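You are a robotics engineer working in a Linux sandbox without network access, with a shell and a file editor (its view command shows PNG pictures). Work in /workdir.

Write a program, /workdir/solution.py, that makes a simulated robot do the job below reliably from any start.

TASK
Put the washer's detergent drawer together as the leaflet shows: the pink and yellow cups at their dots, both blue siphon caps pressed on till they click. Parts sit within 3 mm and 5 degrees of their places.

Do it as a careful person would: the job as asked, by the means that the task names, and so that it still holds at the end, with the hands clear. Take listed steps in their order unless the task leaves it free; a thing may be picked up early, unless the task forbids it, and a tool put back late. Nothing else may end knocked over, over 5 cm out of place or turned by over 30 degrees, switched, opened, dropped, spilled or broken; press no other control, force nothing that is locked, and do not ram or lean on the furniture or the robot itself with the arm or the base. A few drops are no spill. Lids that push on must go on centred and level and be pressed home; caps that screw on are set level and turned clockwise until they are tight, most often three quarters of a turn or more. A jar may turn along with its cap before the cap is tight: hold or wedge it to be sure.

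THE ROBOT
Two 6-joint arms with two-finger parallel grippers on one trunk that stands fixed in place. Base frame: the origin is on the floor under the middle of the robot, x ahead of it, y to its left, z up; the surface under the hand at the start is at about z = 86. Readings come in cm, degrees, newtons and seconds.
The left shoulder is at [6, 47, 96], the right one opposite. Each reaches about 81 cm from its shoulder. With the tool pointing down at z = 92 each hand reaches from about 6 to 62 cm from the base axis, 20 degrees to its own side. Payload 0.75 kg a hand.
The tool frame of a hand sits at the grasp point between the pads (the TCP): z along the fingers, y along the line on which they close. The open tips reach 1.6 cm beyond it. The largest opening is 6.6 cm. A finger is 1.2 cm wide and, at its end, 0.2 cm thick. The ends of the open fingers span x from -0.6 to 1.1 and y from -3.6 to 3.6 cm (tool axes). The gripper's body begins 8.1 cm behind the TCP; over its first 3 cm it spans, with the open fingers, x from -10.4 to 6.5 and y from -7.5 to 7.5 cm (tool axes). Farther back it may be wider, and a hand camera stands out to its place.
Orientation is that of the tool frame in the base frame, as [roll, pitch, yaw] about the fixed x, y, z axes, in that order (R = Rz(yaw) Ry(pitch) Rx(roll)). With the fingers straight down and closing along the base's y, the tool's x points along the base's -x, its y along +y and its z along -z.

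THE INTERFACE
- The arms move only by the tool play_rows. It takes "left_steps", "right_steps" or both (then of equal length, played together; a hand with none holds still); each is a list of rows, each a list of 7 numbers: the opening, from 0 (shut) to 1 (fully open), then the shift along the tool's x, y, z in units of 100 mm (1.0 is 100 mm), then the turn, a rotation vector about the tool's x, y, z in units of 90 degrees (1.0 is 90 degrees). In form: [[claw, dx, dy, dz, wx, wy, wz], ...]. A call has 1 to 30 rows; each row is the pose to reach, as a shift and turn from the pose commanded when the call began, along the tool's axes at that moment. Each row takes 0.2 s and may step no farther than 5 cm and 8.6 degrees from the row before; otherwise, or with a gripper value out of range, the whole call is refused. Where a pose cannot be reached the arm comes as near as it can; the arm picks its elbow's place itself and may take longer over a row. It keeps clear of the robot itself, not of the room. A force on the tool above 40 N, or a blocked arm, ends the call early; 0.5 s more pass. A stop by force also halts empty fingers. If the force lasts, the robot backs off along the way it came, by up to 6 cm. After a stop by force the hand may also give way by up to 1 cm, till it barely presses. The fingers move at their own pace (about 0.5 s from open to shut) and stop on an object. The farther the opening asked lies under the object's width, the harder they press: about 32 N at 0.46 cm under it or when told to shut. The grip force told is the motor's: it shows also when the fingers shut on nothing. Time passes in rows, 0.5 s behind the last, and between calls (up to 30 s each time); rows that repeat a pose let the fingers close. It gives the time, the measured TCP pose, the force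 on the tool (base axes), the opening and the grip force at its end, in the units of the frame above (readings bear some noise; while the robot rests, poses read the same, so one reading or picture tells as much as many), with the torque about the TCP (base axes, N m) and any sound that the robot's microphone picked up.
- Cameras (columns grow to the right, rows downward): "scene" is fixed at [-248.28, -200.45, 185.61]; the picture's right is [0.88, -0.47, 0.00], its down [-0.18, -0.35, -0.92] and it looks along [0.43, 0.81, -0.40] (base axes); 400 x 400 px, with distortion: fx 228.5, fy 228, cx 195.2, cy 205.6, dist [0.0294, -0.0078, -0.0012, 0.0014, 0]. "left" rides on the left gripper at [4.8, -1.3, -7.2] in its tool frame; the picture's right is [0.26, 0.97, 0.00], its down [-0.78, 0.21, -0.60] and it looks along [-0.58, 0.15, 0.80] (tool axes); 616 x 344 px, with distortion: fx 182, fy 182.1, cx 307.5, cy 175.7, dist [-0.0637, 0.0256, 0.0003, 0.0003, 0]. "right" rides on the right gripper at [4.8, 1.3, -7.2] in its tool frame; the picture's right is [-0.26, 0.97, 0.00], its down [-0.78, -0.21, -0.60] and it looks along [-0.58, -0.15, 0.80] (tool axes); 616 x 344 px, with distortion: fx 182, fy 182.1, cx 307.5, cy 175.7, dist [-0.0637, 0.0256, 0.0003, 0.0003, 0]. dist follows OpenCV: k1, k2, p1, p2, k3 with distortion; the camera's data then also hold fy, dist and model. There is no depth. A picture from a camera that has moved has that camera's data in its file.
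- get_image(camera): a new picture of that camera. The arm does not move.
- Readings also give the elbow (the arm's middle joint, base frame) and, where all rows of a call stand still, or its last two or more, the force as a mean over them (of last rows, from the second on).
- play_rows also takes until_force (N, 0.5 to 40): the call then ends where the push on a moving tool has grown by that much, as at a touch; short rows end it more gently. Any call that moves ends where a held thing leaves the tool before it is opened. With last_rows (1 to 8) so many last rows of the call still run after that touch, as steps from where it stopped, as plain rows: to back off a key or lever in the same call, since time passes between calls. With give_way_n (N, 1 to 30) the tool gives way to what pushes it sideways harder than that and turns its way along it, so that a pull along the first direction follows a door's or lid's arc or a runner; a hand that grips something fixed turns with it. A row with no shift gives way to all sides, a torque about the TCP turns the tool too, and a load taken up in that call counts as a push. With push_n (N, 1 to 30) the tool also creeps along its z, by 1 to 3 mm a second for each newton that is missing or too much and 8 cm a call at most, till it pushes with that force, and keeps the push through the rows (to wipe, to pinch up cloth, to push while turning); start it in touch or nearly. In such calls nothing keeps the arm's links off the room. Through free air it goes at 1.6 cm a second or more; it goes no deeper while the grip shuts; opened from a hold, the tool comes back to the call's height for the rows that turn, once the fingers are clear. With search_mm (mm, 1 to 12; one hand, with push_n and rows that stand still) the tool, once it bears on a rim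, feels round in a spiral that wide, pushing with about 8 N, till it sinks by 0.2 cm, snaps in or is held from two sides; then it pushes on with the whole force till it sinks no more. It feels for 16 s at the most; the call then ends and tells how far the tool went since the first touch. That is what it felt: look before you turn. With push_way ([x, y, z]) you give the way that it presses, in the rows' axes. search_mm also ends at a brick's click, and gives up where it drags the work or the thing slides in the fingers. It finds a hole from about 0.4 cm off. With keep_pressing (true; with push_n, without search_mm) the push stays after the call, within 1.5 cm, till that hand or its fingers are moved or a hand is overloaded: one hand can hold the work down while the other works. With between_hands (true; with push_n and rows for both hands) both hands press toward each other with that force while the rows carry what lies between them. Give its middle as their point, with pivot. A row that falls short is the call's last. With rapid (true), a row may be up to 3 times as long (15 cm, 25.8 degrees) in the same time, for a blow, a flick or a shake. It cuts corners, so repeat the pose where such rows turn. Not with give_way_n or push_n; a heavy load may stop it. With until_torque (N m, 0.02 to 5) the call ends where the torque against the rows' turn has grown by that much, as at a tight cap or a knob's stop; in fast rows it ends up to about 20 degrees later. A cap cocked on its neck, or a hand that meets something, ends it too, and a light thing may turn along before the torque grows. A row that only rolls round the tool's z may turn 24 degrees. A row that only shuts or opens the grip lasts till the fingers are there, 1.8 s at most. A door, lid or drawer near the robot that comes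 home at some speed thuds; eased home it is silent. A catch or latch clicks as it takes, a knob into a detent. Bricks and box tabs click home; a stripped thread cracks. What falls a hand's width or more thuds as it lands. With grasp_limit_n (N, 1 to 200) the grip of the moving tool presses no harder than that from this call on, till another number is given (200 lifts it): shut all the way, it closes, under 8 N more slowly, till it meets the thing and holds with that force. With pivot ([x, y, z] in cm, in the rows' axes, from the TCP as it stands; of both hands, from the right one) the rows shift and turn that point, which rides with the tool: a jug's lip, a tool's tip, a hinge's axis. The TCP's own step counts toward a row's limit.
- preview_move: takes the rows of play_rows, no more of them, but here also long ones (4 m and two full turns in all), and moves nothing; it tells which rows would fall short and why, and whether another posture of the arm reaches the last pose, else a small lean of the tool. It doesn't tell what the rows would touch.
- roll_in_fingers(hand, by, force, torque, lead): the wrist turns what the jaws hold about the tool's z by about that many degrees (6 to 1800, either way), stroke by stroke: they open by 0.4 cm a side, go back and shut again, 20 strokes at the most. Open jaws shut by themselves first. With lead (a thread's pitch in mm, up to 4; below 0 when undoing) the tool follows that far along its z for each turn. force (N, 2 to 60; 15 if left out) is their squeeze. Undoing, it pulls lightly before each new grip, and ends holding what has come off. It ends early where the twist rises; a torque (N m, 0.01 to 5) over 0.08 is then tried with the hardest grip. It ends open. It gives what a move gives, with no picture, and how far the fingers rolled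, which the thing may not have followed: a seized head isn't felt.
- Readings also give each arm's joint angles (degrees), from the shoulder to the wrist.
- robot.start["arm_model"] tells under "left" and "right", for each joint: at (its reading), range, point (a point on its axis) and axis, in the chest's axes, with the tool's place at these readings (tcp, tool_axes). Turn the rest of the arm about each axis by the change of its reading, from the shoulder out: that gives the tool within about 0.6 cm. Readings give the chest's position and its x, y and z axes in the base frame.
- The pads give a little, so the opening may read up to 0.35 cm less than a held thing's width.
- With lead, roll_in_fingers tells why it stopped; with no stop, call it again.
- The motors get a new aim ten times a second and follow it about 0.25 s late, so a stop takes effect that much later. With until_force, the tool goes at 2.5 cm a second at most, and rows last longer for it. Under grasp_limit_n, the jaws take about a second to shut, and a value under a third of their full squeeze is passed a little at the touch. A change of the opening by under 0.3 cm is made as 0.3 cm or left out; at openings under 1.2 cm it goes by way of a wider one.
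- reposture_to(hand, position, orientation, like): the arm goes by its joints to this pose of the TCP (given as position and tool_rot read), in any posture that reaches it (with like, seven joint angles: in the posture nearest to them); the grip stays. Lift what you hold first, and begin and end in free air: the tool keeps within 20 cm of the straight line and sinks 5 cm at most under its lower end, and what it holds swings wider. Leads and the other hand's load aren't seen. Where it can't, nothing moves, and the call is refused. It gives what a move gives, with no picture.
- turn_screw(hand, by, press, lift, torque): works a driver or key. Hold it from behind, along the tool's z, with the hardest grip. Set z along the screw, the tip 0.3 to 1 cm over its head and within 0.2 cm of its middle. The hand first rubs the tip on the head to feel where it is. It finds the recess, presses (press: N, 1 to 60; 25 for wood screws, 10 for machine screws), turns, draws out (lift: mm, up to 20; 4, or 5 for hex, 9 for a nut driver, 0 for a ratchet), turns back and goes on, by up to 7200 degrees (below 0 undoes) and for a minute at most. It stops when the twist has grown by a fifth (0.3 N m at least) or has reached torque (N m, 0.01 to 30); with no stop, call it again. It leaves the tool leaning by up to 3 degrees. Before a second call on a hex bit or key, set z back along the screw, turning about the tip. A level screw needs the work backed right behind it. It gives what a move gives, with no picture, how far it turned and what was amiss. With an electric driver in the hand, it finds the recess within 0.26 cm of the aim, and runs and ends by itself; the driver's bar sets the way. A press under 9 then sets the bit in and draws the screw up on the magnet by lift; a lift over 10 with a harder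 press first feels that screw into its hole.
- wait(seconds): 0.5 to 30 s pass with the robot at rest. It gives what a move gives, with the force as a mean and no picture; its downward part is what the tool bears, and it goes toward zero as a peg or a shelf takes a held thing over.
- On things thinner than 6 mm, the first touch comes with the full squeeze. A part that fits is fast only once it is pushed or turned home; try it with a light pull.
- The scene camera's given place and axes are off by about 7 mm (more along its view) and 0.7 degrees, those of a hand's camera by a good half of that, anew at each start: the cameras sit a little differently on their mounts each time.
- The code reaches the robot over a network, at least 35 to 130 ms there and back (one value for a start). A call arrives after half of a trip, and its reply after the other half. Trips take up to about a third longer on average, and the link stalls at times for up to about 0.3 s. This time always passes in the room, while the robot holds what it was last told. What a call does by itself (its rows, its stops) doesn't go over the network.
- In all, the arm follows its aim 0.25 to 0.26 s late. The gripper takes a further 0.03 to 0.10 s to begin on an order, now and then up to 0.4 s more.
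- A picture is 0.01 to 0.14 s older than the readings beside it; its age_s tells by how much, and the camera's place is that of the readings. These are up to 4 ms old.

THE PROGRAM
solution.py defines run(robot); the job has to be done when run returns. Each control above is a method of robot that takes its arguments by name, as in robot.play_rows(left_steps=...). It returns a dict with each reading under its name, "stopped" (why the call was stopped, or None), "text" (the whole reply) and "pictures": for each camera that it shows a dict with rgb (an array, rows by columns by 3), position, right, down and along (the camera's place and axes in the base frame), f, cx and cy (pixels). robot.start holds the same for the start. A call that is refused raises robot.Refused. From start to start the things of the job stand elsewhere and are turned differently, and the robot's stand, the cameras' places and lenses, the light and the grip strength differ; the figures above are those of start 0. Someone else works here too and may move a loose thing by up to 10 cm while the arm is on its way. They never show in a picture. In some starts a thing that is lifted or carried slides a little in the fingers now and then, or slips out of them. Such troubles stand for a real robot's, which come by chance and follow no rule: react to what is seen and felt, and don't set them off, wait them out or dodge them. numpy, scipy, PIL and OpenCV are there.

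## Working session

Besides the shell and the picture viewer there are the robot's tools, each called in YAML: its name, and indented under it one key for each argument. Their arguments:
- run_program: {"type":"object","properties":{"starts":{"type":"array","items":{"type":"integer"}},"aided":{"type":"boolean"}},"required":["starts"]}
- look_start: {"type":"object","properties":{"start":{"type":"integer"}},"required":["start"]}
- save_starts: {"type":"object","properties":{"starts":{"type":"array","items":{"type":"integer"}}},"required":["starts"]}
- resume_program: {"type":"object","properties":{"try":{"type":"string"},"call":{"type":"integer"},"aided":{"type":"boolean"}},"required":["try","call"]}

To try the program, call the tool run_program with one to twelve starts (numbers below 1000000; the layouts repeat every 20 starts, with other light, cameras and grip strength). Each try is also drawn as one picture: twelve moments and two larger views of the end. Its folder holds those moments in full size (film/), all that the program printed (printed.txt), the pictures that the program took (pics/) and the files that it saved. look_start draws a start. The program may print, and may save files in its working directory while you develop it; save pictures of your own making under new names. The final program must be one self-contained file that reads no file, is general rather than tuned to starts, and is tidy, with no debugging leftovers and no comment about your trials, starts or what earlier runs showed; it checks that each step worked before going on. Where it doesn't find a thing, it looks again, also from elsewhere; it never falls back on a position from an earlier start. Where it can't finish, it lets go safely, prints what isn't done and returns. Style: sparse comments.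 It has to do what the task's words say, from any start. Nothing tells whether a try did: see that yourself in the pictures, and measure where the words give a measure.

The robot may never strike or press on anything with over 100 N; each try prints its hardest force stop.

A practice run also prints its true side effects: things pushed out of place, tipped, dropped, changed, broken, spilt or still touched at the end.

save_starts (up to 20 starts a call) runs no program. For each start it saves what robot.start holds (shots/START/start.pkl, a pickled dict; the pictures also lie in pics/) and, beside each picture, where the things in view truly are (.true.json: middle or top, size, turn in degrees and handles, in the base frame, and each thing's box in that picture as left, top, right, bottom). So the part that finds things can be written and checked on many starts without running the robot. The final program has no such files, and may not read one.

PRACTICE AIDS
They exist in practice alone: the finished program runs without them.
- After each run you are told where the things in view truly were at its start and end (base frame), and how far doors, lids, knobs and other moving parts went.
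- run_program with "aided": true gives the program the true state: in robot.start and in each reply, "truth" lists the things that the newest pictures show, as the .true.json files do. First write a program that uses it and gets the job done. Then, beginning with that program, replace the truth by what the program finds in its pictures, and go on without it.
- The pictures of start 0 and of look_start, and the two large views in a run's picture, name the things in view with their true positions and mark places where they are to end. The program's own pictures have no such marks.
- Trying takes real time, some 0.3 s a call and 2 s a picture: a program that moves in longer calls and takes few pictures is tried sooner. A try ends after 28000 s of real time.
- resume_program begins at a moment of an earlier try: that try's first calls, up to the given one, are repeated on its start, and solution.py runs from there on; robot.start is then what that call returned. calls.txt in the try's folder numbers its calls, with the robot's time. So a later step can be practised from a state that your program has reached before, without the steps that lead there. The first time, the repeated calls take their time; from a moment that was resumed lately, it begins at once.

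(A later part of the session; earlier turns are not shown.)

```bash
cd /workdir && cat dev/e2.py dev/base.py dev/geo.py dev/fing.py
```

```text
import pickle, time
def run(robot):
    rng=np.random.default_rng(1)
    S=robot.start; data=[]; log=[]
    K={s:Chain(S['arm_model'][s],S['chest position']) for s in ('left','right')}
    def rd(r,s): return pose(Rotation.from_euler('xyz',r[s+'_tool_rot'],degrees=True).as_matrix(),r[s+'_position'])
    cmd={}; claw={'left':1,'right':1}
    for s in K:
        print(K[s].__dict__, K[s].ik(rd(S,s)).round(2), S[s+'_joint angles'])
        p=[32,22 if s=='left' else -16,110]
        t=time.time(); r=robot.reposture_to(hand=s,position=p,orientation=[180,0,180],like=S[s+'_joint angles']); print(r[s+'_position'],r[s+'_tool_rot'],r['time_s'],time.time()-t)
        cmd[s]=K[s].ik(pose(rot(Y,180),p))
    def go(q,tag,hold=0,cl=None):
        if cl is not None: claw.update(left=cl,right=cl)
        n=int(max(1,*[np.ceil(np.abs(q[s]-cmd[s]).max()/4) for s in K])); n=min(n,30-hold)
        rows={}
        for s in K:
            T0=inv(K[s].fk(cmd[s]))
            rr=[[claw[s],*map(float,log6(T0@K[s].fk(cmd[s]+(q[s]-cmd[s])*k/n))/[10,10,10,90,90,90])] for k in range(1,n+1)]
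            rows[s+'_steps']=rr+[rr[-1]]*hold
        r=robot.play_rows(**rows)
        for s in K:
            data.append((s,tag,r['time_s'],cmd[s].copy(),q[s].copy(),K[s].ik(rd(r,s)),r[s+'_wrist_force'],r['stopped'])); cmd[s]=q[s].copy()
        if r['stopped']: print(r['stopped'])
        return r
    for cl in (.8,.6,.4,.2,0,1):
        m=go(cmd,'claw',3,cl)
        for s in K: log.append((f'{s}{cl}',robot.get_image(camera=s),m))
    t=time.time()
    for pl,pr,tilt in (([34,25,102],[32,-14,102],0),([48,18,100],[45,-10,100],10),([53,12,99],[48,-12,99],28),([38,36,98],[28,-16,100],0)):
        q0={s:K[s].ik(pose(rot(Y,180-tilt),p)) for s,p in (('left',pl),('right',pr))}
        go(q0,'far'); 
        for sg in (1,-1):
            go({s:q0[s]+sg*1.5*np.array([1,-1,1,1,1,1]) for s in K},'wig')
            for k in range(3): go(cmd,'still')
        for k in range(10): go({s:cmd[s]+.2*np.array([1,-1,1,1,1,1]) for s in K},'ramp')
        for k in range(10): go({s:cmd[s]-.2*np.array([1,-1,1,1,1,1]) for s in K},'ramp')
        for k in range(6): go({s:q0[s]+rng.choice([-1,1],6)*rng.uniform(.3,1.5,6) for s in K},'rand',2)
    print(time.time()-t)
    pickle.dump(data,open('data.pkl','wb')); pickle.dump(log,open('log.pkl','wb'))
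import numpy as np, cv2, pickle
from scipy.spatial.transform import Rotation as Rot

def unit(v):
    v=np.asarray(v,float); return v/np.linalg.norm(v)
def rpy(a): return Rot.from_euler('xyz',a,degrees=True).as_matrix()
def rotv(v): return Rot.from_rotvec(np.radians(np.asarray(v,float))).as_matrix()
DOWN=np.diag([-1.,1.,-1.])
class Arm:
    def __init__(s,robot,side):
        s.robot=robot; s.side=side; s.read(robot.start)
        s.cp=s.p.copy(); s.cR=s.R.copy(); s.claw=min(1,robot.start[side+'_width']/6.6)
    def read(s,r):
        s.r=r; s.p=np.array(r[s.side+'_position'],float); s.R=rpy(r[s.side+'_tool_rot'])
    def rows(s,p,R,claw=None,step=3.0,turn=7.0):
        claw=s.claw if claw is None else claw
        d=s.cR.T@(np.asarray(p,float)-s.cp); w=Rot.from_matrix(s.cR.T@R).as_rotvec(degrees=True)
        n=int(max(1,np.ceil(np.linalg.norm(d)/step),np.ceil(np.linalg.norm(w)/turn)))
        return [[claw,*(d*k/n/10),*(w*k/n/90)] for k in range(1,n+1)]
    def go(s,p,R,claw=None,step=3.0,turn=7.0,**kw):
        while True:
            rows=s.rows(p,R,claw,step,turn); last=len(rows)<=30; rows=[[float(x) for x in r] for r in rows[:30]]
            r=s.robot.play_rows(**{s.side+'_steps':rows},**kw)
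            s.cp=s.cp+s.cR@np.array(rows[-1][1:4])*10; s.cR=s.cR@rotv(np.array(rows[-1][4:])*90); s.claw=rows[-1][0]
            s.read(r)
            if last or r['stopped']: return r

class Kin:
    def __init__(s,m,chest=(0,0,96)):
        s.idx=[0,1,3,4,5,6]
        s.at=np.array(m['at'])[s.idx]; s.rng=np.array(m['range'])[s.idx]
        s.pt=np.array(m['point'])[s.idx]+chest; s.ax=np.array([unit(a) for a in np.array(m['axis'])[s.idx]])
        s.tcp=np.array(m['tcp'])+chest; s.R0=np.array(m['tool_axes']).T
    def fk(s,q):
        R=np.eye(3); t=np.zeros(3); ax=[]; pt=[]
        for i in range(6):
            ax.append(R@s.ax[i]); pt.append(R@s.pt[i]+t)
            Q=rotv(s.ax[i]*(q[i]-s.at[i])); t=t+R@(s.pt[i]-Q@s.pt[i]); R=R@Q
        return R@s.tcp+t,R@s.R0,np.array(ax),np.array(pt)
    def ik(s,p,R,q0):
        q=np.array(q0,float)
        for it in range(60):
            P,Q,ax,pt=s.fk(q)
            e=np.r_[p-P,Rot.from_matrix(R@Q.T).as_rotvec()*20]
            if np.linalg.norm(e)<0.01: break
            J=np.vstack([np.cross(ax,P-pt).T,ax.T*20])
            dq=np.degrees(J.T@np.linalg.solve(J@J.T+0.5*np.eye(6),e))
            q=np.clip(q+dq*min(1,20/np.abs(dq).max()),s.rng[:,0],s.rng[:,1])
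        return q,np.linalg.norm(e)
import numpy as np, cv2, pickle
from scipy.spatial.transform import Rotation as Rot
from base import *
def pose(R=np.eye(3),t=(0,0,0)):
    T=np.eye(4); T[:3,:3]=R; T[:3,3]=t; return T
def inv(T): return pose(T[:3,:3].T,-T[:3,:3].T@T[:3,3])
def tf(T,P): return np.asarray(P,float)@T[:3,:3].T+T[:3,3]
def step6(d): return pose(Rot.from_rotvec(d[3:]).as_matrix(),d[:3])
class Pic:
    def __init__(s,p):
        s.rgb=p['rgb']; s.f=np.array([p['f'],p['fy']]); s.c=np.array([p['cx'],p['cy']]); s.d=np.array(p['dist'])
        R=np.array([p['right'],p['down'],p['along']]).T; u,_,v=np.linalg.svd(R); s.T=pose(u@v,p['position'])
        s.K=np.array([[s.f[0],0,s.c[0]],[0,s.f[1],s.c[1]],[0,0,1]])
    def proj(s,P):
        P=np.asarray(P,float); x=P[...,0]/np.maximum(P[...,2],1e-3); y=P[...,1]/np.maximum(P[...,2],1e-3); r=x*x+y*y; k1,k2,p1,p2,_=s.d
        g=1+k1*r+k2*r*r
        return np.stack([x*g+2*p1*x*y+p2*(r+2*x*x),y*g+p1*(r+2*y*y)+2*p2*x*y],-1)*s.f+s.c
    def rays(s,uv):
        q=cv2.undistortPointsIter(np.asarray(uv,float).reshape(-1,1,2),s.K,s.d,None,None,(3,30,1e-8))[:,0]
        return np.c_[q,np.ones(len(q))]
def loadlog(run):
    return {n:(Pic(list(r['pictures'].values())[0]),r,m) for n,r,m in pickle.load(open(run+'/log.pkl','rb'))}
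def ortho(pic,Tco,origin,ex,ey,rx,ry,ppc=50,grid=True):
    xs=np.arange(rx[0],rx[1],1/ppc); ys=np.arange(ry[1],ry[0],-1/ppc)
    P=np.array(origin)+xs[None,:,None]*np.array(ex)+ys[:,None,None]*np.array(ey)
    uv=pic.proj(tf(Tco,P.reshape(-1,3))).reshape(len(ys),len(xs),2).astype(np.float32)
    im=cv2.remap(pic.rgb[...,::-1].copy(),uv[...,0],uv[...,1],cv2.INTER_CUBIC)
    if grid:
        for x in range(int(np.ceil(rx[0])),int(rx[1])+1):
            u=int(round((x-rx[0])*ppc)); cv2.putText(im,str(x),(u-5,10),0,0.35,(0,0,255),1)
            for y in range(int(np.ceil(ry[0])),int(ry[1])+1):
                v=int(round((ry[1]-y)*ppc)); cv2.drawMarker(im,(u,v),(0,0,255),0,4,1)
        for y in range(int(np.ceil(ry[0])),int(ry[1])+1): cv2.putText(im,str(y),(0,int((ry[1]-y)*ppc)+4),0,0.35,(0,0,255),1)
    return im
def box_edges(boxes,gap=0.25):
    B=np.array(boxes,float); out=[]
    def inside(P): return ((P[:,None]>B[None,:,0::2])&(P[:,None]<B[None,:,1::2])).all(2).any(1)
    for bi,b in enumerate(B):
        for a in range(3):
            i,j=(a+1)%3,(a+2)%3; L=b[2*a+1]-b[2*a]
            if L<0.5: continue
            n=max(1,int(L/gap)); t=b[2*a]+0.12+(L-0.24)*(np.arange(n)+.5)/n
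            for si in (0,1):
                for sj in (0,1):
                    P=np.zeros((n,3)); P[:,a]=t; P[:,i]=b[2*i+si]; P[:,j]=b[2*j+sj]
                    n1=np.eye(3)[i]*(2*si-1); n2=np.eye(3)[j]*(2*sj-1); e=0.01
                    ok=~(inside(P+e*(n1-n2))|inside(P+e*(n2-n1))|inside(P+e*(n1+n2)))
                    for p in P[ok]: out.append(np.r_[p,np.eye(3)[a],n1,n2,bi])
    return np.array(out)
def blocked(P,c,boxes,shrink=0.02):
    B=np.array(boxes,float); d=c-P; d[np.abs(d)<1e-9]=1e-9
    t0=(B[None,:,0::2]+shrink-P[:,None])/d[:,None]; t1=(B[None,:,1::2]-shrink-P[:,None])/d[:,None]
    lo=np.minimum(t0,t1).max(2); hi=np.maximum(t0,t1).min(2)
    return ((hi>np.maximum(lo,0))&(lo<1)).any(1)
def draw(pic,T,boxes,sc=3,im=None,col=(0,0,255),extra=None):
    if im is None: im=cv2.resize(pic.rgb[...,::-1],None,fx=sc,fy=sc,interpolation=cv2.INTER_CUBIC)
    E=box_edges(boxes); P=E[:,:3]
    if extra is not None: P=np.vstack([P,extra])
    P=P[~blocked(P,inv(T)[:3,3],boxes)]
    for u in (pic.proj(tf(T,P))+.5)*sc-.5:
        if abs(u).max()<1e4: cv2.circle(im,(int(round(u[0])),int(round(u[1]))),0,col,-1)
    return im
from bundle import *
import json
def nominal(side):
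    sg=1 if side=='left' else -1
    return sg
items=[]
log=loadlog('runs/007_start0')
for k in (2,3,4,5,6):
    p,r,m=log[f'cl{k}']; items.append(('L0',p,m['left_width'],inv(p.T)@pose(rpy(m['left_tool_rot']),m['left_position'])))
for s in range(1,20):
    d=pickle.load(open(f'shots/{s}/start.pkl','rb'))
    for c in ('left','right'):
        p=Pic(d['pictures'][c]); items.append((c[0].upper()+str(s),p,d[c+'_width'],inv(p.T)@pose(rpy(d[c+'_tool_rot']),d[c+'_position'])))
for c in 'LR': print(c,np.mean([inv(i[3]) for i in items if i[0][0]==c],0).round(4))
keys=sorted({i[0] for i in items})
names='ax ay bx by tz cx cy dx dy'.split()
g=np.array([.85,.15,-.35,0.0,1.6,-1.5,0,2.7,1.9])
def edges(g,w):
    ax,ay,bx,by,tz,cx,cy,dx,dy=g; P=[];D=[];O=[]
    for s in (-1,1):
        A=np.array([ax,s*(w/2+ay),tz]); A0=np.array([ax,s*(w/2+by),tz]); B=np.array([bx,s*(w/2+by),tz]); C=np.array([cx,s*(w/2+cy),-4]); E=np.array([dx,s*(w/2+dy),-3])
        for a,b,n,t0,t1,o in ((A,E,16,.04,.7,[1,s*1,.5]),(A0,B,6,.25,.75,[0,-s,1]),(B,C,16,.04,.7,[-1,-s,0])):
            t=np.linspace(t0,t1,n)[:,None]; P.append(a+t*(b-a)); D.append(np.tile(unit(b-a),(n,1))); O.append(np.tile(o,(n,1)))
    return np.vstack(P),np.vstack(D),np.vstack(O)
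from scipy.ndimage import distance_transform_edt
off={k:np.zeros(6) for k in keys}
for it,R in enumerate((30,20,12,8,5,3,2,2)):
    obs=[]
    for k,p,w,T in items:
        prep(p); p.fing[:]=0
        if not hasattr(p,'lg'): p.lg=np.log(np.clip(cv2.GaussianBlur(p.rgb.max(2).astype(np.float32),(0,0),.7),25,110))*40
        P,D,O=edges(g,w); ok,q,n,wt=match(p,T@step6(off[k]),P,D,R,O,img=p.lg if R>3 else p.f32.mean(2),thr=6)
        if w<3: ok[16:22]=False; ok[54:60]=False
        obs.append((ok,q[ok],n[ok]))
    def res(x):
        out=[(x[:9]-g)*(1 if it>0 else 30),[(x[4]-1.6)*100,(x[0]-x[2]-1.2)*10,x[3]*0]]
        for (k,p,w,T),(ok,q,n) in zip(items,obs):
            d=x[9+6*keys.index(k):][:6]
            r=((p.proj(tf(T@step6(d),edges(x[:9],w)[0][ok]))-q)*n).sum(1); c=max(.5,R/5)
            out.append(np.sign(r)*c*np.sqrt(np.log1p((r/c)**2)))
        out.append((x[9:].reshape(-1,6)*np.array([1,1,1,40,40,40])*1.0).ravel())
        return np.concatenate(out)
    sol=least_squares(res,np.r_[g,np.concatenate([off[k] for k in keys])],max_nfev=6); g=sol.x[:9]
    off={k:sol.x[9+6*i:][:6] for i,k in enumerate(keys)}
    print(R,np.median(np.abs(sol.fun)).round(3),dict(zip(names,g.round(3).tolist())))
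o=np.array([off[k] for k in keys]); print(o.mean(0).round(3),o.std(0).round(3), np.abs(o).max(0).round(3))
ims=[]
for k,p,w,T in [items[i] for i in (0,2,4,5,6,7,20,21,36)]:
    im=cv2.resize(p.rgb[...,::-1],None,fx=2,fy=2,interpolation=cv2.INTER_CUBIC)
    for u in (p.proj(tf(T@step6(off[k]),edges(g,w)[0]))+.5)*2-.5: cv2.circle(im,(int(round(u[0])),int(round(u[1]))),1,(0,0,255),-1)
    ims.append(im[200:500,330:900])
cv2.imwrite('dev/v.png',np.vstack([np.hstack(ims[i:i+3]) for i in (0,3,6)]))
```

```bash
cd /workdir && cat dev/bundle.py dev/t1.py dev/mont.py dev/t4.py; cat shots/0/pics/000_left.true.json | head -60; ls shots/0/pics runs/008_start16
```

```text
from geo import *
from scipy.optimize import least_squares
def samples(boxes,gap=0.25,concave=False):
    B=np.array(boxes,float); out=[]
    def inside(P): return ((P[:,None]>B[None,:,0::2])&(P[:,None]<B[None,:,1::2])).all(2).any(1)
    for bi,b in enumerate(B):
        for a in range(3):
            i,j=(a+1)%3,(a+2)%3; L=b[2*a+1]-b[2*a]
            if L<0.6: continue
            n=max(1,int(L/gap)); t=(0.15+(L-0.3)*(np.arange(n)+.5)/n)/L
            for si in (0,1):
                for sj in (0,1):
                    F=np.zeros((n,3)); F[:,a]=t; F[:,i]=si; F[:,j]=sj
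                    P=b[0::2]+F*(b[1::2]-b[0::2])
                    n1=np.eye(3)[i]*(2*si-1); n2=np.eye(3)[j]*(2*sj-1); e=0.03
                    ok=~(inside(P+e*(n1-n2))|inside(P+e*(n2-n1))|inside(P+e*(n1+n2)))
                    for f in F[ok]: out.append(np.r_[f,np.eye(3)[a],n1,n2,bi])
    return np.array(out)
def pts(boxes,S):
    B=np.array(boxes,float)[S[:,12].astype(int)]
    return B[:,0::2]+S[:,:3]*(B[:,1::2]-B[:,0::2])
def prep(pic):
    if not hasattr(pic,'f32'):
        pic.f32=cv2.GaussianBlur(pic.rgb.astype(np.float32),(0,0),0.6)
        g=cv2.GaussianBlur(pic.rgb.max(2),(0,0),1.5)
        m=(g<62).astype(np.uint8); n,lab=cv2.connectedComponents(m)
        keep=np.unique(lab[-30:]); keep=keep[keep>0]
        m=np.isin(lab,keep).astype(np.uint8); m[:100]=0
        pic.fing=cv2.dilate(m,np.ones((7,7),np.uint8))
def profile(pic,uv,n,R,img=None):
    img=pic.f32 if img is None else img
    s=np.arange(-R,R+.01,0.25); t=np.c_[-n[:,1],n[:,0]]; acc=0
    for k in (-1.5,0,1.5):
        q=(uv[:,None]+s[None,:,None]*n[:,None]+k*t[:,None]).astype(np.float32)
        acc=acc+cv2.remap(img,q[...,0],q[...,1],cv2.INTER_CUBIC)
    return s,acc/3
def match(pic,T,P,D,R,pol=None,img=None,thr=4):
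    prep(pic)
    uv=pic.proj(tf(T,P)); t=pic.proj(tf(T,P+0.05*D))-uv; L=np.linalg.norm(t,axis=1); t/=L[:,None]+1e-9; n=np.c_[-t[:,1],t[:,0]]
    if pol is not None:
        sg=np.sign(((pic.proj(tf(T,P+0.03*pol))-uv)*n).sum(1)); n=n*np.where(sg==0,1,sg)[:,None]
    ok=(uv[:,0]>4)&(uv[:,0]<611)&(uv[:,1]>4)&(uv[:,1]<339)&(L>0.1)&(tf(T,P)[:,2]>2)
    iu=np.clip(uv,0,[615,343]).astype(int); ok&=pic.fing[iu[:,1],iu[:,0]]==0
    s,pr=profile(pic,uv,n,R+1,img)
    if pr.ndim==2: pr=pr[...,None]
    g=(pr[:,4:]-pr[:,:-4]); s=s[2:-2]
    m=np.linalg.norm(g,axis=2)
    if pol is not None:
        has=np.abs(pol).sum(1)>0; m[has]=g[has][:,:,-1]*1.7
    pk=(m[:,1:-1]>=m[:,:-2])&(m[:,1:-1]>m[:,2:]); sc=np.where(pk,m[:,1:-1],0)*np.exp(-.5*(s[1:-1]/(R*.6))**2)
    k=sc.argmax(1)+1; i=np.arange(len(k)); a,b,c=m[i,k-1],m[i,k],m[i,k+1]
    off=s[k]+0.25*0.5*(a-c)/np.minimum(a-2*b+c,-1e-6)
    ok&=sc.max(1)>thr
    return ok,uv+off[:,None]*n,n,np.minimum(b/25,1)
def bevel(P,S,c,r):
    n1,n2,D=S[:,6:9],S[:,9:12],S[:,3:6]
    ax=P-r*(n1+n2); v=c-P; v-=D*(v*D).sum(1)[:,None]; v/=np.linalg.norm(v,axis=1)[:,None]
    f1=(v*n1).sum(1); f2=(v*n2).sum(1); m=np.cross(D,v); m*=np.sign((m*(n1+n2)).sum(1))[:,None]
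    m=np.where(((f1>0)&(f2>0))[:,None],(n1+n2)*.7071,m)
    return ax+r*m
def bundle(views,Ts,model,par,free,sched=(8,5,3,2,2),r=0.05,top=True,verbose=True,prior=None,noedge=(),occ=None):
    par=dict(par)
    for it,R in enumerate(sched):
        M=model(par); S=samples(M['boxes']); S=S[~np.isin(S[:,12],noedge)]; obs=[]
        def allpts(M,c):
            P=bevel(pts(M['boxes'],S),S,c,r); D=S[:,3:6]
            a=np.linspace(0,2*np.pi,40,endpoint=False)[:,None]
            for (cc,e1,e2,rad) in M.get('circles',[]):
                P=np.vstack([P,cc+rad*(np.cos(a)*e1+np.sin(a)*e2)]); D=np.vstack([D,-np.sin(a)*e1+np.cos(a)*e2])
            return P,D
        for pic,T in zip(views,Ts):
            c=inv(T)[:3,3]; P,D=allpts(M,c); P0=P.copy(); P0[:len(S)]=pts(M['boxes'],S)
            vis=~blocked(P0,c,M['boxes']+M.get('occ',[]),0.01)
            pol=np.zeros_like(P)
            if top:
                pol[:len(S)]=np.where(S[:,8:9]>.5,-S[:,9:12],0)+np.where(S[:,11:12]>.5,-S[:,6:9],0)
            ok,q,n,w=match(pic,T,P,D,R,pol); ok&=vis
            obs.append((ok,q[ok],n[ok],w[ok],c))
        fr=free if it>=min(2,len(sched)-1) else []
        def res(x):
            p=dict(par); p.update(zip(fr,x[:len(fr)])); M=model(p); out=[]
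            for k,(pic,T,(ok,q,n,w,c)) in enumerate(zip(views,Ts,obs)):
                d=x[len(fr)+6*k:][:6]; P=allpts(M,c)[0][ok]
                out.append(((pic.proj(tf(T@step6(d),P))-q)*n).sum(1)*np.sqrt(w))
                out.append(d*np.array([.5,.5,.5,5,5,5]))
            out.append((x[:len(fr)]-np.array([par[k] for k in fr]))*3)
            return np.concatenate(out)
        x0=np.r_[[par[k] for k in fr],np.zeros(6*len(views))]
        sol=least_squares(res,x0,loss='cauchy',f_scale=max(0.4,R/6),max_nfev=12,x_scale=np.r_[[.1]*len(fr),[.1,.1,.1,.01,.01,.01]*len(views)]); x=sol.x
        par.update(zip(fr,x)); Ts=[T@step6(x[len(fr)+6*k:][:6]) for k,T in enumerate(Ts)]
        if verbose: print(R,'med',np.median(np.abs(sol.fun)).round(3),[int(o[0].sum()) for o in obs],{k:round(float(par[k]),3) for k in fr})
    return par,Ts
from bundle import *
log=loadlog('runs/005_start0')
W=pose(rotv([0,0,88]),[48.5,22.6,86])
X,Y,Z=np.eye(3)
def model(p):
    w=p['w']; x0=p['x0']; x1=11.45; H=5.2
    return dict(boxes=[[x0,x1,-6,-6+w,0,H],[x0,x1,6-w,6,0,H],[x0,x0+w,-6,6,0,H],[x1-w,x1,-6,6,0,H],[x0,x1,p['yd']-w/2,p['yd']+w/2,0,p['hd']],
      [p['xc']-w/2,p['xc']+w/2,p['yd'],6,0,p['hc']]],occ=[[x0,x1,-6,6,0,0.2]],
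      circles=[(np.array([p['xp'],p['yp'],p['zf']]),X,Y,p['rd']),(np.array([p['xy'],p['yp'],p['zf']]),X,Y,p['rd'])])
par=dict(w=.2,x0=-10.4,yd=-0.1,hd=5.2,hc=5.2,xc=5.2,xp=-5.9,xy=0.4,yp=2.9,zf=.25,rd=1.4)
names=['sh-7','sh0','sh7','shhi','shend1','shend2','shend3','shend4','shside','shback','shback2']
views=[log[n][0] for n in names]
par,Ts=bundle(views,[inv(p.T)@W for p in views],model,par,list(par),sched=(14,10,7,5,3,2,2))
pickle.dump((names,Ts,par),open('dev/sh.pkl','wb'))
ims=[]
for n,p,T in zip(names,views,Ts):
    E=inv(p.T)@W@inv(T); print(n,'cam err: t',(W@inv(T))[:3,3]-p.T[:3,3],'rot',Rot.from_matrix((W@inv(T))[:3,:3]@p.T[:3,:3].T).as_rotvec(degrees=True))
    im=draw(p,T,model(par)['boxes'],sc=2)
    ims.append(im[:500,200:1100])
cv2.imwrite('dev/v.png',np.vstack([np.hstack([ims[1],ims[3]]),np.hstack([ims[10],ims[6]])]))
import sys,pickle,cv2,numpy as np
log=pickle.load(open(sys.argv[1]+'/log.pkl','rb'))
names=sys.argv[2].split(',')
sc=float(sys.argv[3]) if len(sys.argv)>3 else 1
crop=[int(x) for x in sys.argv[4].split(',')] if len(sys.argv)>4 else [0,0,616,344]
nc=int(sys.argv[5]) if len(sys.argv)>5 else 2
ims=[]
for n,r,_ in log:
    if n in names or names==['all']:
        im=list(r['pictures'].values())[0]['rgb'][crop[1]:crop[3],crop[0]:crop[2],::-1]
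        im=cv2.resize(im,None,fx=sc,fy=sc,interpolation=cv2.INTER_CUBIC)
        cv2.putText(im,n,(5,15),0,0.5,(0,0,255),1); ims.append(im)
while len(ims)%nc: ims.append(ims[0]*0)
cv2.imwrite('dev/v.png',np.vstack([np.hstack(ims[i:i+nc]) for i in range(0,len(ims),nc)]))
from bundle import *
log=loadlog('runs/005_start0')
names,Ts,par=pickle.load(open('dev/sh.pkl','rb'))
st=pickle.load(open('shots/0/start.pkl','rb')); K=Kin(st['arm_model']['left'])
data=[]
for n,T in zip(names,Ts):
    p,r,m=log[n]; Tr=pose(rpy(m['left_tool_rot']),m['left_position']); q=np.array(m['left_joint angles'])[K.idx]
    P,R,ax,pt=K.fk(q); print(n,q,(P-Tr[:3,3]).round(2),Rot.from_matrix(R@Tr[:3,:3].T).as_rotvec(degrees=True).round(2))
    data.append((p.T,T,ax,pt,Tr,q))
def res(x,flex):
    W=pose(rotv([0,0,88+x[12]]),[48.5+x[13],22.6+x[14],86]); out=[]
    for Tc,T,ax,pt,Tr,q in data:
        d=np.radians(x[:6]).copy()
        if flex:
            com=[(pt[1]+pt[2])/2,(pt[2]+pt[4])/2,(pt[4]+Tr[:3,3])/2]; ms=[.8,.8,1.0]
            for j,k in ((1,0),(2,1),(3,2),(4,2)):
                tq=sum(m*np.cross(c-pt[j],[0,0,-1])@ax[j] for c,m in zip(com[k:],ms[k:]))
                d[j]+=np.radians(x[14+j])*tq/30
        C=Tc@step6(np.r_[x[6:9],np.radians(x[9:12])])
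        for j in range(5,-1,-1):
            Q=Rot.from_rotvec(ax[j]*d[j]).as_matrix(); C=pose(Q,pt[j]-Q@pt[j])@C
        E=(W@inv(T))@inv(C)
        out.append(np.r_[tf(E,Tr[:3,3])-Tr[:3,3],Rot.from_matrix(E[:3,:3]).as_rotvec(degrees=True)*.3])
    return np.concatenate(out+[x[:6]*.01,x[6:9]*.05,x[9:12]*.1,x[12:15]*[.2,1,1],x[15:]*.02])
for flex in (0,1):
    s=least_squares(res,np.zeros(19),args=(flex,)); print(s.x.round(2)); print(s.fun[:66].reshape(-1,6).round(2))
{"time_s": 0.0, "things": [{"name": "detergent drawer shell", "centre": [48.5, 22.6, 88.6], "size": [22.9, 12.0, 5.2], "yaw": 88.0, "tilt": 0, "foot_top_z": [86.0, 91.2], "box": [244, 154, 366, 238]}, {"name": "softener cup", "centre": [34.9, 24.5, 87.7], "size": [4.6, 5.6, 3.4], "yaw": 176.0, "tilt": 0, "foot_top_z": [86.0, 89.4], "box": [318, 115, 363, 158]}, {"name": "bleach cup", "centre": [33.2, 16.6, 87.7], "size": [4.6, 5.6, 3.4], "yaw": -88.0, "tilt": 0, "foot_top_z": [86.0, 89.4], "box": [275, 89, 312, 136]}, {"name": "liquid gate", "centre": [36.2, -11.6, 89.4], "size": [1.4, 5.3, 5.9], "yaw": -114.0, "tilt": 0, "foot_top_z": [86.5, 92.4], "box": [51, 65, 107, 107]}, {"name": "strainer plate", "centre": [34.4, -15.8, 89.4], "size": [1.4, 5.6, 5.9], "yaw": -114.0, "tilt": 0, "foot_top_z": [86.5, 92.4], "box": [-33, 23, 63, 85]}, {"name": "cup cover", "centre": [52.3, -8.6, 87.2], "size": [15.7, 6.2, 2.4], "yaw": -95.0, "tilt": 0, "foot_top_z": [86.0, 88.4]}, {"name": "front panel", "centre": [44.2, -10.3, 89.5], "size": [2.3, 14.0, 7.0], "yaw": 2.0, "tilt": 0, "foot_top_z": [86.0, 93.0], "box": [37, 120, 151, 142]}, {"name": "siphon cap", "centre": [32.1, 9.7, 86.9], "size": [1.9, 1.9, 3.7], "yaw": -28.0, "tilt": 90, "foot_top_z": [86.0, 87.9], "box": [237, 79, 263, 107]}, {"name": "siphon cap", "centre":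 [36.7, -0.5, 86.9], "size": [1.9, 1.9, 3.7], "yaw": -27.0, "tilt": 90, "foot_top_z": [86.0, 87.9], "box": [174, 94, 195, 121]}, {"name": "drying block", "centre": [35.3, -13.7, 86.8], "size": [8.0, 6.6, 1.7], "yaw": -114.0, "tilt": 0, "foot_top_z": [86.0, 87.7], "box": [29, 20, 129, 112]}, {"name": "bath thermometer", "centre": [60.0, 30.6, 86.8], "size": [11.8, 4.0, 1.6], "yaw": -90.0, "tilt": 0, "foot_top_z": [86.0, 87.6], "box": [304, 230, 351, 242]}, {"name": "battery tester", "centre": [62.0, -1.0, 87.9], "size": [10.0, 6.0, 3.8], "yaw": -90.0, "tilt": 0, "foot_top_z": [86.0, 89.8], "box": [197, 206, 220, 229]}, {"name": "denture", "centre": [63.8, 12.2, 86.7], "size": [6.6, 5.1, 1.9], "yaw": -75.0, "tilt": 0, "foot_top_z": [85.8, 87.7], "box": [237, 221, 263, 238]}, {"name": "detergent drawer leaflet", "centre": [43.4, -43.7, 99.3], "size": [42.0, 19.3, 26.5], "yaw": -90.0, "tilt": 0, "foot_top_z": [86.0, 112.5], "box": [-593, -169, 65, 141]}, {"name": "top middle right bench drawer", "centre": [49.0, 8.4, 71.1], "handles": [[27.3, 8.4, 73.5]], "moves": "slides", "axis": [-1.0, 0.0, 0.0], "now": 0.0, "shut_open": [0.0, 36.8], "box": [231, 43, 297, 75]}, {"name": "brush head", "centre": [73.8, 20.0, 107.5], "moves": "turns", "axis": [1.0, 0.0, 0.0], "pivot": [74.3, 20.0, 107.5], "now": -0.0, "shut_open": [0.0, 360.0], "box": [256, 350, 263, 360]}]}runs/008_start16:
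calls.txt
data.pkl
film
film.png
log.pkl
pics
printed.txt
solution.py

shots/0/pics:
000_left.json
000_left.png
000_left.true.json
000_right.json
000_right.png
000_right.true.json
000_scene.json
000_scene.png
000_scene.true.json
```

```bash
cd /workdir && cat > dev/t5.py <<'E'
import pickle, numpy as np
np.set_printoptions(precision=2,suppress=True,linewidth=200,sign=' ')
d=pickle.load(open('runs/008_start16/data.pkl','rb'))
for side in ('left',):
    for s,tag,t,a,b,m,f,st in d:
        if s==side: print(f'{tag:5s} {t:6.1f}', 'dq',(b-a), 'err',(m-b), 'F',np.array(f), st or '')
E
python3 dev/t5.py | head -90
```

```text
claw     3.5 dq [ 0.  0.  0.  0.  0.  0.] err [-0.18  1.45 -0.02 -0.04  0.12 -0.4 ] F [ 2.  -2.2  1.2] 
claw     5.3 dq [ 0.  0.  0.  0.  0.  0.] err [-0.2   1.3   0.16  0.03  0.03 -0.4 ] F [ 2.2 -1.9  0.8] 
claw     7.1 dq [ 0.  0.  0.  0.  0.  0.] err [-0.16  1.18  0.34  0.03 -0.03 -0.36] F [ 2.4 -1.7  0.9] 
claw     9.0 dq [ 0.  0.  0.  0.  0.  0.] err [-0.13  1.15  0.38 -0.11 -0.04 -0.25] F [ 1.7 -2.2  1.2] 
claw    11.1 dq [ 0.  0.  0.  0.  0.  0.] err [-0.14  1.17  0.35 -0.04  0.03 -0.26] F [ 1.9 -0.6  1. ] 
claw    13.1 dq [ 0.  0.  0.  0.  0.  0.] err [-0.15  1.11  0.43  0.04 -0.05 -0.25] F [ 0.9 -0.4  0. ] 
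far     15.0 dq [ -5.72  -0.89  16.4    0.   -15.51  -5.72] err [ 0.21  1.56 -0.22  0.04  0.16  0.1 ] F [ 2.3 -1.3  0.7] 
wig     15.8 dq [ 1.5 -1.5  1.5  1.5  1.5  1.5] err [-0.2   1.58 -0.23 -0.4  -0.12 -0.17] F [ 1.4 -1.3  0.8] 
still   16.6 dq [ 0.  0.  0.  0.  0.  0.] err [-0.21  1.59 -0.24 -0.27  0.03 -0.2 ] F [ 1.9 -1.3  0.1] 
still   17.4 dq [ 0.  0.  0.  0.  0.  0.] err [-0.2   1.58 -0.21 -0.27  0.01 -0.19] F [ 2.  -1.6  0.4] 
still   18.2 dq [ 0.  0.  0.  0.  0.  0.] err [-0.19  1.54 -0.16 -0.27  0.   -0.18] F [ 1.  -1.9  0.2] 
wig     19.0 dq [-3.  3. -3. -3. -3. -3.] err [ 0.02  0.29  1.13  0.41  0.13 -0.  ] F [-1.3  1.1 -0.9] 
still   19.9 dq [ 0.  0.  0.  0.  0.  0.] err [-0.    0.34  1.06  0.2   0.06  0.01] F [-1.5  0.2 -0.6] 
still   20.7 dq [ 0.  0.  0.  0.  0.  0.] err [-0.02  0.36  1.    0.2   0.09 -0.01] F [-1.9  1.2 -0.7] 
still   21.5 dq [ 0.  0.  0.  0.  0.  0.] err [-0.02  0.39  0.96  0.2   0.11 -0.  ] F [-2.3  0.6 -0.3] 
ramp    22.3 dq [ 0.2 -0.2  0.2  0.2  0.2  0.2] err [-0.22  0.62  0.69  0.   -0.06 -0.21] F [-0.9  0.9 -0.9] 
ramp    23.3 dq [ 0.2 -0.2  0.2  0.2  0.2  0.2] err [-0.27  0.77  0.52 -0.16 -0.01 -0.26] F [-1.   0.9  0.1] 
ramp    24.1 dq [ 0.2 -0.2  0.2  0.2  0.2  0.2] err [-0.36  0.98  0.3  -0.09 -0.02 -0.31] F [-0.3 -1.9  0. ] 
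ramp    24.9 dq [ 0.2 -0.2  0.2  0.2  0.2  0.2] err [-0.23  1.17  0.27 -0.25 -0.16 -0.29] F [ 2.2 -0.8  0.3] 
ramp    25.7 dq [ 0.2 -0.2  0.2  0.2  0.2  0.2] err [-0.23  1.3   0.19 -0.2  -0.09 -0.32] F [ 2.4 -0.3  0.7] 
ramp    26.5 dq [ 0.2 -0.2  0.2  0.2  0.2  0.2] err [-0.1   1.17  0.3  -0.4  -0.26 -0.2 ] F [ 2.  -0.8 -0.7] 
ramp    27.3 dq [ 0.2 -0.2  0.2  0.2  0.2  0.2] err [-0.2   1.27  0.11 -0.27 -0.12 -0.25] F [ 2.4 -1.2  1.2] 
ramp    28.2 dq [ 0.2 -0.2  0.2  0.2  0.2  0.2] err [-0.22  1.24  0.09 -0.2  -0.09 -0.32] F [ 2.1 -1.5  0.2] 
ramp    29.0 dq [ 0.2 -0.2  0.2  0.2  0.2  0.2] err [-0.32  1.31  0.19 -0.21 -0.23 -0.44] F [ 3.1 -1.7  0.8] 
ramp    29.9 dq [ 0.2 -0.2  0.2  0.2  0.2  0.2] err [-0.35  1.33  0.07 -0.21 -0.08 -0.41] F [ 2.8 -1.8  0.7] 
ramp    30.7 dq [-0.2  0.2 -0.2 -0.2 -0.2 -0.2] err [-0.09  1.04  0.47 -0.03  0.14 -0.15] F [ 0.8 -0.1 -0.2] 
ramp    31.5 dq [-0.2  0.2 -0.2 -0.2 -0.2 -0.2] err [ 0.07  0.82  0.69  0.06  0.05  0.04] F [ 1.5 -0.8  0. ] 
ramp    32.3 dq [-0.2  0.2 -0.2 -0.2 -0.2 -0.2] err [ 0.28  0.6   0.92  0.2   0.16  0.26] F [-1.   1.9 -0.6] 
ramp    33.1 dq [-0.2  0.2 -0.2 -0.2 -0.2 -0.2] err [ 0.31  0.44  1.02  0.31 -0.02  0.3 ] F [-1.1  0.4  0. ] 
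ramp    34.2 dq [-0.2  0.2 -0.2 -0.2 -0.2 -0.2] err [ 0.39  0.22  1.2   0.01  0.09  0.36] F [-1.7  1.4 -1.7] 
ramp    35.1 dq [-0.2  0.2 -0.2 -0.2 -0.2 -0.2] err [ 0.41  0.34  0.98  0.15  0.31  0.39] F [-2.1  2.2 -1.2] 
ramp    35.9 dq [-0.2  0.2 -0.2 -0.2 -0.2 -0.2] err [ 0.32  0.3   0.92  0.28  0.03  0.32] F [-0.4 -1.1 -0.7] 
ramp    36.7 dq [-0.2  0.2 -0.2 -0.2 -0.2 -0.2] err [ 0.33  0.07  1.18  0.07 -0.    0.19] F [-1.5  1.3 -0.4] 
ramp    37.6 dq [-0.2  0.2 -0.2 -0.2 -0.2 -0.2] err [ 0.32  0.26  1.13  0.19  0.11  0.3 ] F [-1.4  1.8 -1.4] 
ramp    38.4 dq [-0.2  0.2 -0.2 -0.2 -0.2 -0.2] err [ 0.26  0.42  0.99  0.3   0.35  0.25] F [-2.5  0.2 -0.6] 
rand    39.6 dq [ 0.06 -0.83  2.31  2.79  0.71  0.54] err [ 0.17  1.14  0.46 -0.05 -0.34 -0.33] F [ 2.5 -1.6  0.6] 
rand    40.8 dq [ 2.07 -1.56  0.67 -2.75 -0.38  1.91] err [-0.28  1.15  0.26  0.14 -0.06 -0.48] F [ 1.4 -1.   0.1] 
rand    42.0 dq [-1.01 -0.19 -0.15  2.47  1.78 -2.26] err [ 0.22  1.31  0.41 -0.08  0.11  0.39] F [ 0.2 -0.4  0.2] 
rand    43.2 dq [-0.96 -0.28 -2.19 -1.64 -0.92  2.38] err [ 0.32  1.23  1.13  0.06  0.11 -0.11] F [ 0.3  0.2 -1. ] 
rand    44.5 dq [ 1.    2.46  2.27 -0.66  1.67  0.02] err [-0.18  0.44 -0.17  0.15  0.01 -0.01] F [ 0.4 -0.9  1. ] 
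rand    45.7 dq [ 0.02 -0.49 -0.6   0.87 -0.3  -1.85] err [-0.16  0.98  0.35 -0.1   0.25  0.29] F [ 0.2  0.6 -0.7] 
far     48.1 dq [ -0.88  24.91 -32.39  -5.65  -2.96   0.17] err [ 0.46  0.47  0.96  0.06  0.28 -0.11] F [-2.7  2.5 -0.7] 
wig     49.0 dq [ 1.5 -1.5  1.5  1.5  1.5  1.5] err [-0.2   2.06  0.01  0.06  0.04 -0.19] F [ 2.9 -1.3  0.2] 
still   49.8 dq [ 0.  0.  0.  0.  0.  0.] err [-0.2   2.01  0.09  0.06  0.01 -0.19] F [ 2.9 -1.9  0.4] 
still   50.6 dq [ 0.  0.  0.  0.  0.  0.] err [-0.19  2.    0.1   0.06  0.02 -0.18] F [ 2.2 -1.9  0.5] 
still   51.4 dq [ 0.  0.  0.  0.  0.  0.] err [-0.18  1.98  0.11  0.06  0.03 -0.17] F [ 1.7 -1.5 -0.6] 
wig     52.4 dq [-3.  3. -3. -3. -3. -3.] err [-0.09  0.35  1.24  0.35  0.35  0.42] F [-2.2  1.8  0.1] 
still   53.2 dq [ 0.  0.  0.  0.  0.  0.] err [-0.05  0.38  1.17  0.05  0.11  0.33] F [-2.9  1.9 -0.8] 
still   54.0 dq [ 0.  0.  0.  0.  0.  0.] err [-0.05  0.41  1.1   0.05  0.15  0.32] F [-2.7  1.9 -0.8] 
still   54.8 dq [ 0.  0.  0.  0.  0.  0.] err [-0.06  0.43  1.07  0.05  0.16  0.31] F [-3.   1.5 -0.7] 
ramp    55.6 dq [ 0.2 -0.2  0.2  0.2  0.2  0.2] err [-0.18  0.58  0.97 -0.21 -0.18  0.12] F [-0.3  0.7  0.5] 
ramp    56.4 dq [ 0.2 -0.2  0.2  0.2  0.2  0.2] err [-0.31  0.85  0.6  -0.07  0.35 -0.11] F [-1.5  1.6 -0.2] 
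ramp    57.2 dq [ 0.2 -0.2  0.2  0.2  0.2  0.2] err [-0.29  0.99  0.5  -0.22  0.08 -0.1 ] F [-0.6  0.1  0.1] 
ramp    58.0 dq [ 0.2 -0.2  0.2  0.2  0.2  0.2] err [-0.19  1.21  0.33 -0.18 -0.09 -0.05] F [ 3.  -2.3  0.3] 
ramp    58.9 dq [ 0.2 -0.2  0.2  0.2  0.2  0.2] err [-0.3   1.39  0.32 -0.14  0.24 -0.1 ] F [-0.3  0.1  0.1] 
ramp    59.7 dq [ 0.2 -0.2  0.2  0.2  0.2  0.2] err [-0.19  1.6   0.06 -0.22  0.14 -0.12] F [ 2.8 -1.1  0.2] 
ramp    60.5 dq [ 0.2 -0.2  0.2  0.2  0.2  0.2] err [-0.25  1.78 -0.07 -0.18  0.1  -0.12] F [ 2.6 -1.2  0.6] 
ramp    61.3 dq [ 0.2 -0.2  0.2  0.2  0.2  0.2] err [-0.37  2.02 -0.25 -0.08  0.24 -0.3 ] F [ 1.8 -2.   0.6] 
ramp    62.1 dq [ 0.2 -0.2  0.2  0.2  0.2  0.2] err [-0.27  2.    0.12 -0.29  0.09 -0.18] F [ 3.4 -2.7  0.1] 
ramp    62.9 dq [ 0.2 -0.2  0.2  0.2  0.2  0.2] err [-0.31  1.77  0.31 -0.14 -0.22 -0.18] F [ 3.7 -2.   0. ] 
ramp    63.7 dq [-0.2  0.2 -0.2 -0.2 -0.2 -0.2] err [-0.09  1.49  0.61  0.12  0.04  0.03] F [ 1.1 -0.2  0.6] 
ramp    64.7 dq [-0.2  0.2 -0.2 -0.2 -0.2 -0.2] err [ 0.11  1.31  0.77  0.22 -0.03  0.25] F [ 1.4 -0.6  0.6] 
ramp    65.6 dq [-0.2  0.2 -0.2 -0.2 -0.2 -0.2] err [ 0.29  1.12  0.91  0.    0.15  0.4 ] F [-1.4  0.7 -0.1] 
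ramp    66.4 dq [-0.2  0.2 -0.2 -0.2 -0.2 -0.2] err [ 0.39  0.9   0.8   0.17  0.45  0.47] F [-2.4  1.8 -1. ] 
ramp    67.2 dq [-0.2  0.2 -0.2 -0.2 -0.2 -0.2] err [ 0.21  0.77  0.81  0.1   0.46  0.24] F [-1.5  1.5  0.8] 
ramp    68.0 dq [-0.2  0.2 -0.2 -0.2 -0.2 -0.2] err [ 0.21  0.58  0.92  0.16  0.34  0.27] F [-2.   2.  -1.5] 
ramp    68.8 dq [-0.2  0.2 -0.2 -0.2 -0.2 -0.2] err [ 0.24  0.45  1.04  0.4  -0.11  0.31] F [-2.6  0.2 -0.3] 
ramp    69.6 dq [-0.2  0.2 -0.2 -0.2 -0.2 -0.2] err [ 0.32  0.41  1.33  0.18 -0.11  0.4 ] F [-3.8  1.2 -0.8] 
ramp    70.5 dq [-0.2  0.2 -0.2 -0.2 -0.2 -0.2] err [ 0.17  0.55  1.14  0.33  0.18  0.36] F [-1.9  2.  -0.6] 
ramp    71.3 dq [-0.2  0.2 -0.2 -0.2 -0.2 -0.2] err [ 0.33  0.32  1.3   0.1   0.    0.5 ] F [-2.8  1.3 -0.5] 
rand    72.5 dq [ 1.89 -0.89  0.28  0.36  1.05  0.75] err [-0.32  1.3   0.83  0.05 -0.17 -0.2 ] F [ 0.6 -0.5  0.6] 
rand    73.7 dq [-1.06 -1.29  0.22 -0.33 -0.78 -0.5 ] err [ 0.26  2.08  0.67  0.17  0.1   0.32] F [ 1.6 -1.1 -0.3] 
rand    74.9 dq [ 1.9   1.61  0.51  2.92  2.01  0.6 ] err [-0.06  0.4   0.69 -0.23 -0.37 -0.13] F [ 0.  -0.9  0.4] 
rand    76.1 dq [-1.89 -0.16  1.91 -0.92  0.7   1.86] err [-0.06  0.58  0.91  0.22 -0.58 -0.48] F [-0.1 -0.3  0.3] 
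rand    77.3 dq [ 2.06 -0.45 -0.76 -2.04 -0.87 -2.53] err [-0.3   1.02  1.67  0.02 -0.51  0.43] F [ 0.9 -0.4 -0.4] 
rand    78.6 dq [-0.62 -1.57 -1.69  0.17 -1.79  2.34] err [ 0.16  1.59  1.64 -0.03 -0.26 -0.44] F [ 0.6 -0.2 -0.9] 
far     80.4 dq [  5.2    9.07  -6.18 -12.8  -11.44   8.75] err [-0.24  0.52  1.13  0.42  0.3  -0.14] F [-2.3  3.1  0.1] 
wig     81.3 dq [ 1.5 -1.5  1.5  1.5  1.5  1.5] err [-0.19  2.15  0.08 -0.1   0.04 -0.45] F [ 2.9 -2.6 -0.5] 
still   82.1 dq [ 0.  0.  0.  0.  0.  0.] err [-0.17  1.98  0.28  0.16  0.03 -0.43] F [ 2.3 -3.9  1.3] 
still   82.9 dq [ 0.  0.  0.  0.  0.  0.] err [-0.17  1.98  0.26  0.16  0.05 -0.44] F [ 2.2 -3.   0.7] 
still   83.8 dq [ 0.  0.  0.  0.  0.  0.] err [-0.17  1.96  0.29  0.16  0.04 -0.43] F [ 3.4 -3.2  0. ] 
wig     84.6 dq [-3.  3. -3. -3. -3. -3.] err [-0.17  0.65  0.61  0.54  0.87  0.01] F [-2.6  2.6 -0.4] 
still   85.4 dq [ 0.  0.  0.  0.  0.  0.] err [-0.21  0.78  0.39  0.44  0.77 -0.09] F [-3.4  2.4 -0.4] 
still   86.2 dq [ 0.  0.  0.  0.  0.  0.] err [-0.2   0.82  0.31  0.45  0.81 -0.11] F [-2.8  2.6 -0.6] 
still   87.0 dq [ 0.  0.  0.  0.  0.  0.] err [-0.2   0.85  0.23  0.46  0.85 -0.12] F [-2.8  2.3 -0.6] 
ramp    87.8 dq [ 0.2 -0.2  0.2  0.2  0.2  0.2] err [-0.35  1.02  0.03  0.12  0.52 -0.31] F [ 1.3 -0.2 -0.2] 
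ramp    88.7 dq [ 0.2 -0.2  0.2  0.2  0.2  0.2] err [-0.3   1.19  0.03 -0.07  0.15 -0.15] F [ 2.  -1.4  1.2] 
ramp    89.5 dq [ 0.2 -0.2  0.2  0.2  0.2  0.2] err [-0.24  1.49  0.25 -0.2   0.05  0.01] F [ 2.3 -2.6  0.3] 
ramp    90.3 dq [ 0.2 -0.2  0.2  0.2  0.2  0.2] err [-0.4   1.65  0.31  0.01  0.4  -0.19] F [-0.7  0.6 -1. ] 
ramp    91.1 dq [ 0.2 -0.2  0.2  0.2  0.2  0.2] err [-0.18  1.83  0.18 -0.23  0.18 -0.07] F [ 2.  -1.8 -0.3] 
```

```bash
cd /workdir && python3 - <<'E'
import pickle,cv2,numpy as np
log=pickle.load(open('runs/008_start9/log.pkl','rb'))
ims=[]
for n,r,m in log:
    if n in ('left0.8','left0.4','left0','left1'):
        im=list(r['pictures'].values())[0]['rgb'][110:344,150:470,::-1]
        im=((im/255.)**0.5*255).astype(np.uint8)
        im=cv2.resize(im,None,fx=2.4,fy=2.4,interpolation=cv2.INTER_CUBIC); cv2.putText(im,n+' '+str(m['left_width']),(5,15),0,.5,(0,0,255),1); ims.append(im)
cv2.imwrite('dev/v.png',np.vstack([np.hstack(ims[:2]),np.hstack(ims[2:])]))
E
```

```text
(no output)
```

View /workdir/dev/v.png

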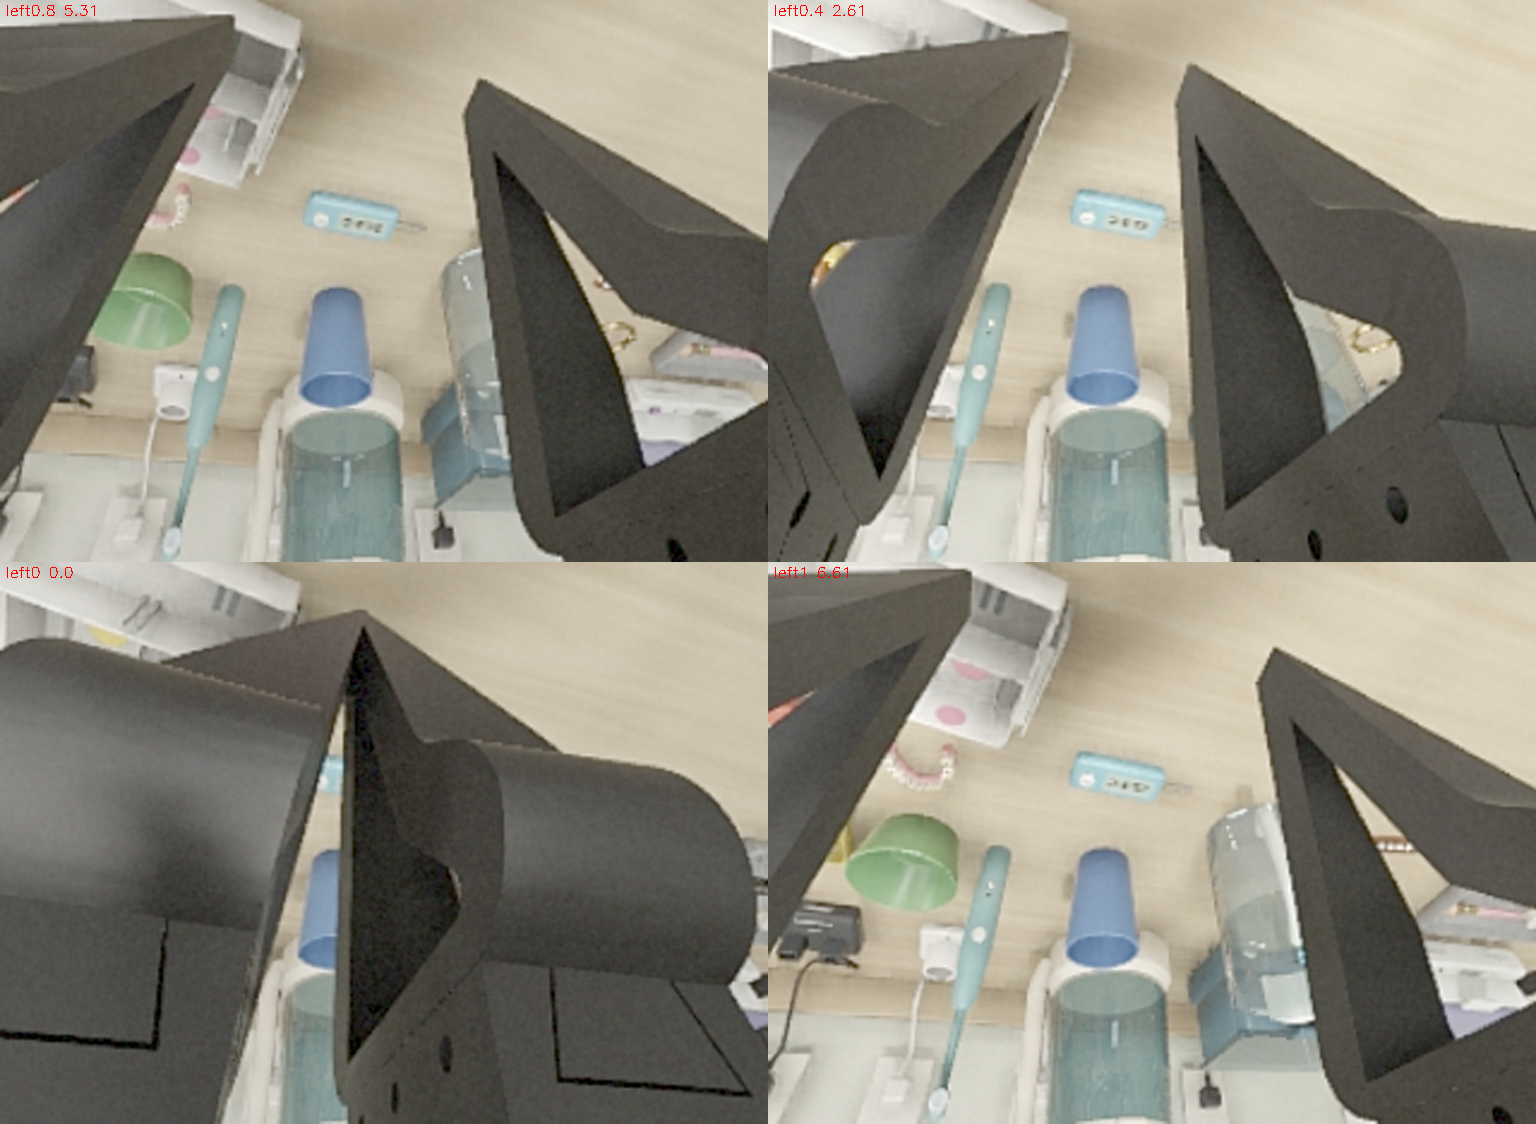

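```bash
cd /workdir && python3 dev/mont.py runs/005_start0 pink,yellow,cap,blk,blk2,blk3,pan1,pan2,pan3,cov1,cov2,cov3 1.7 160,30,460,230 3
```

```text
(no output)
```

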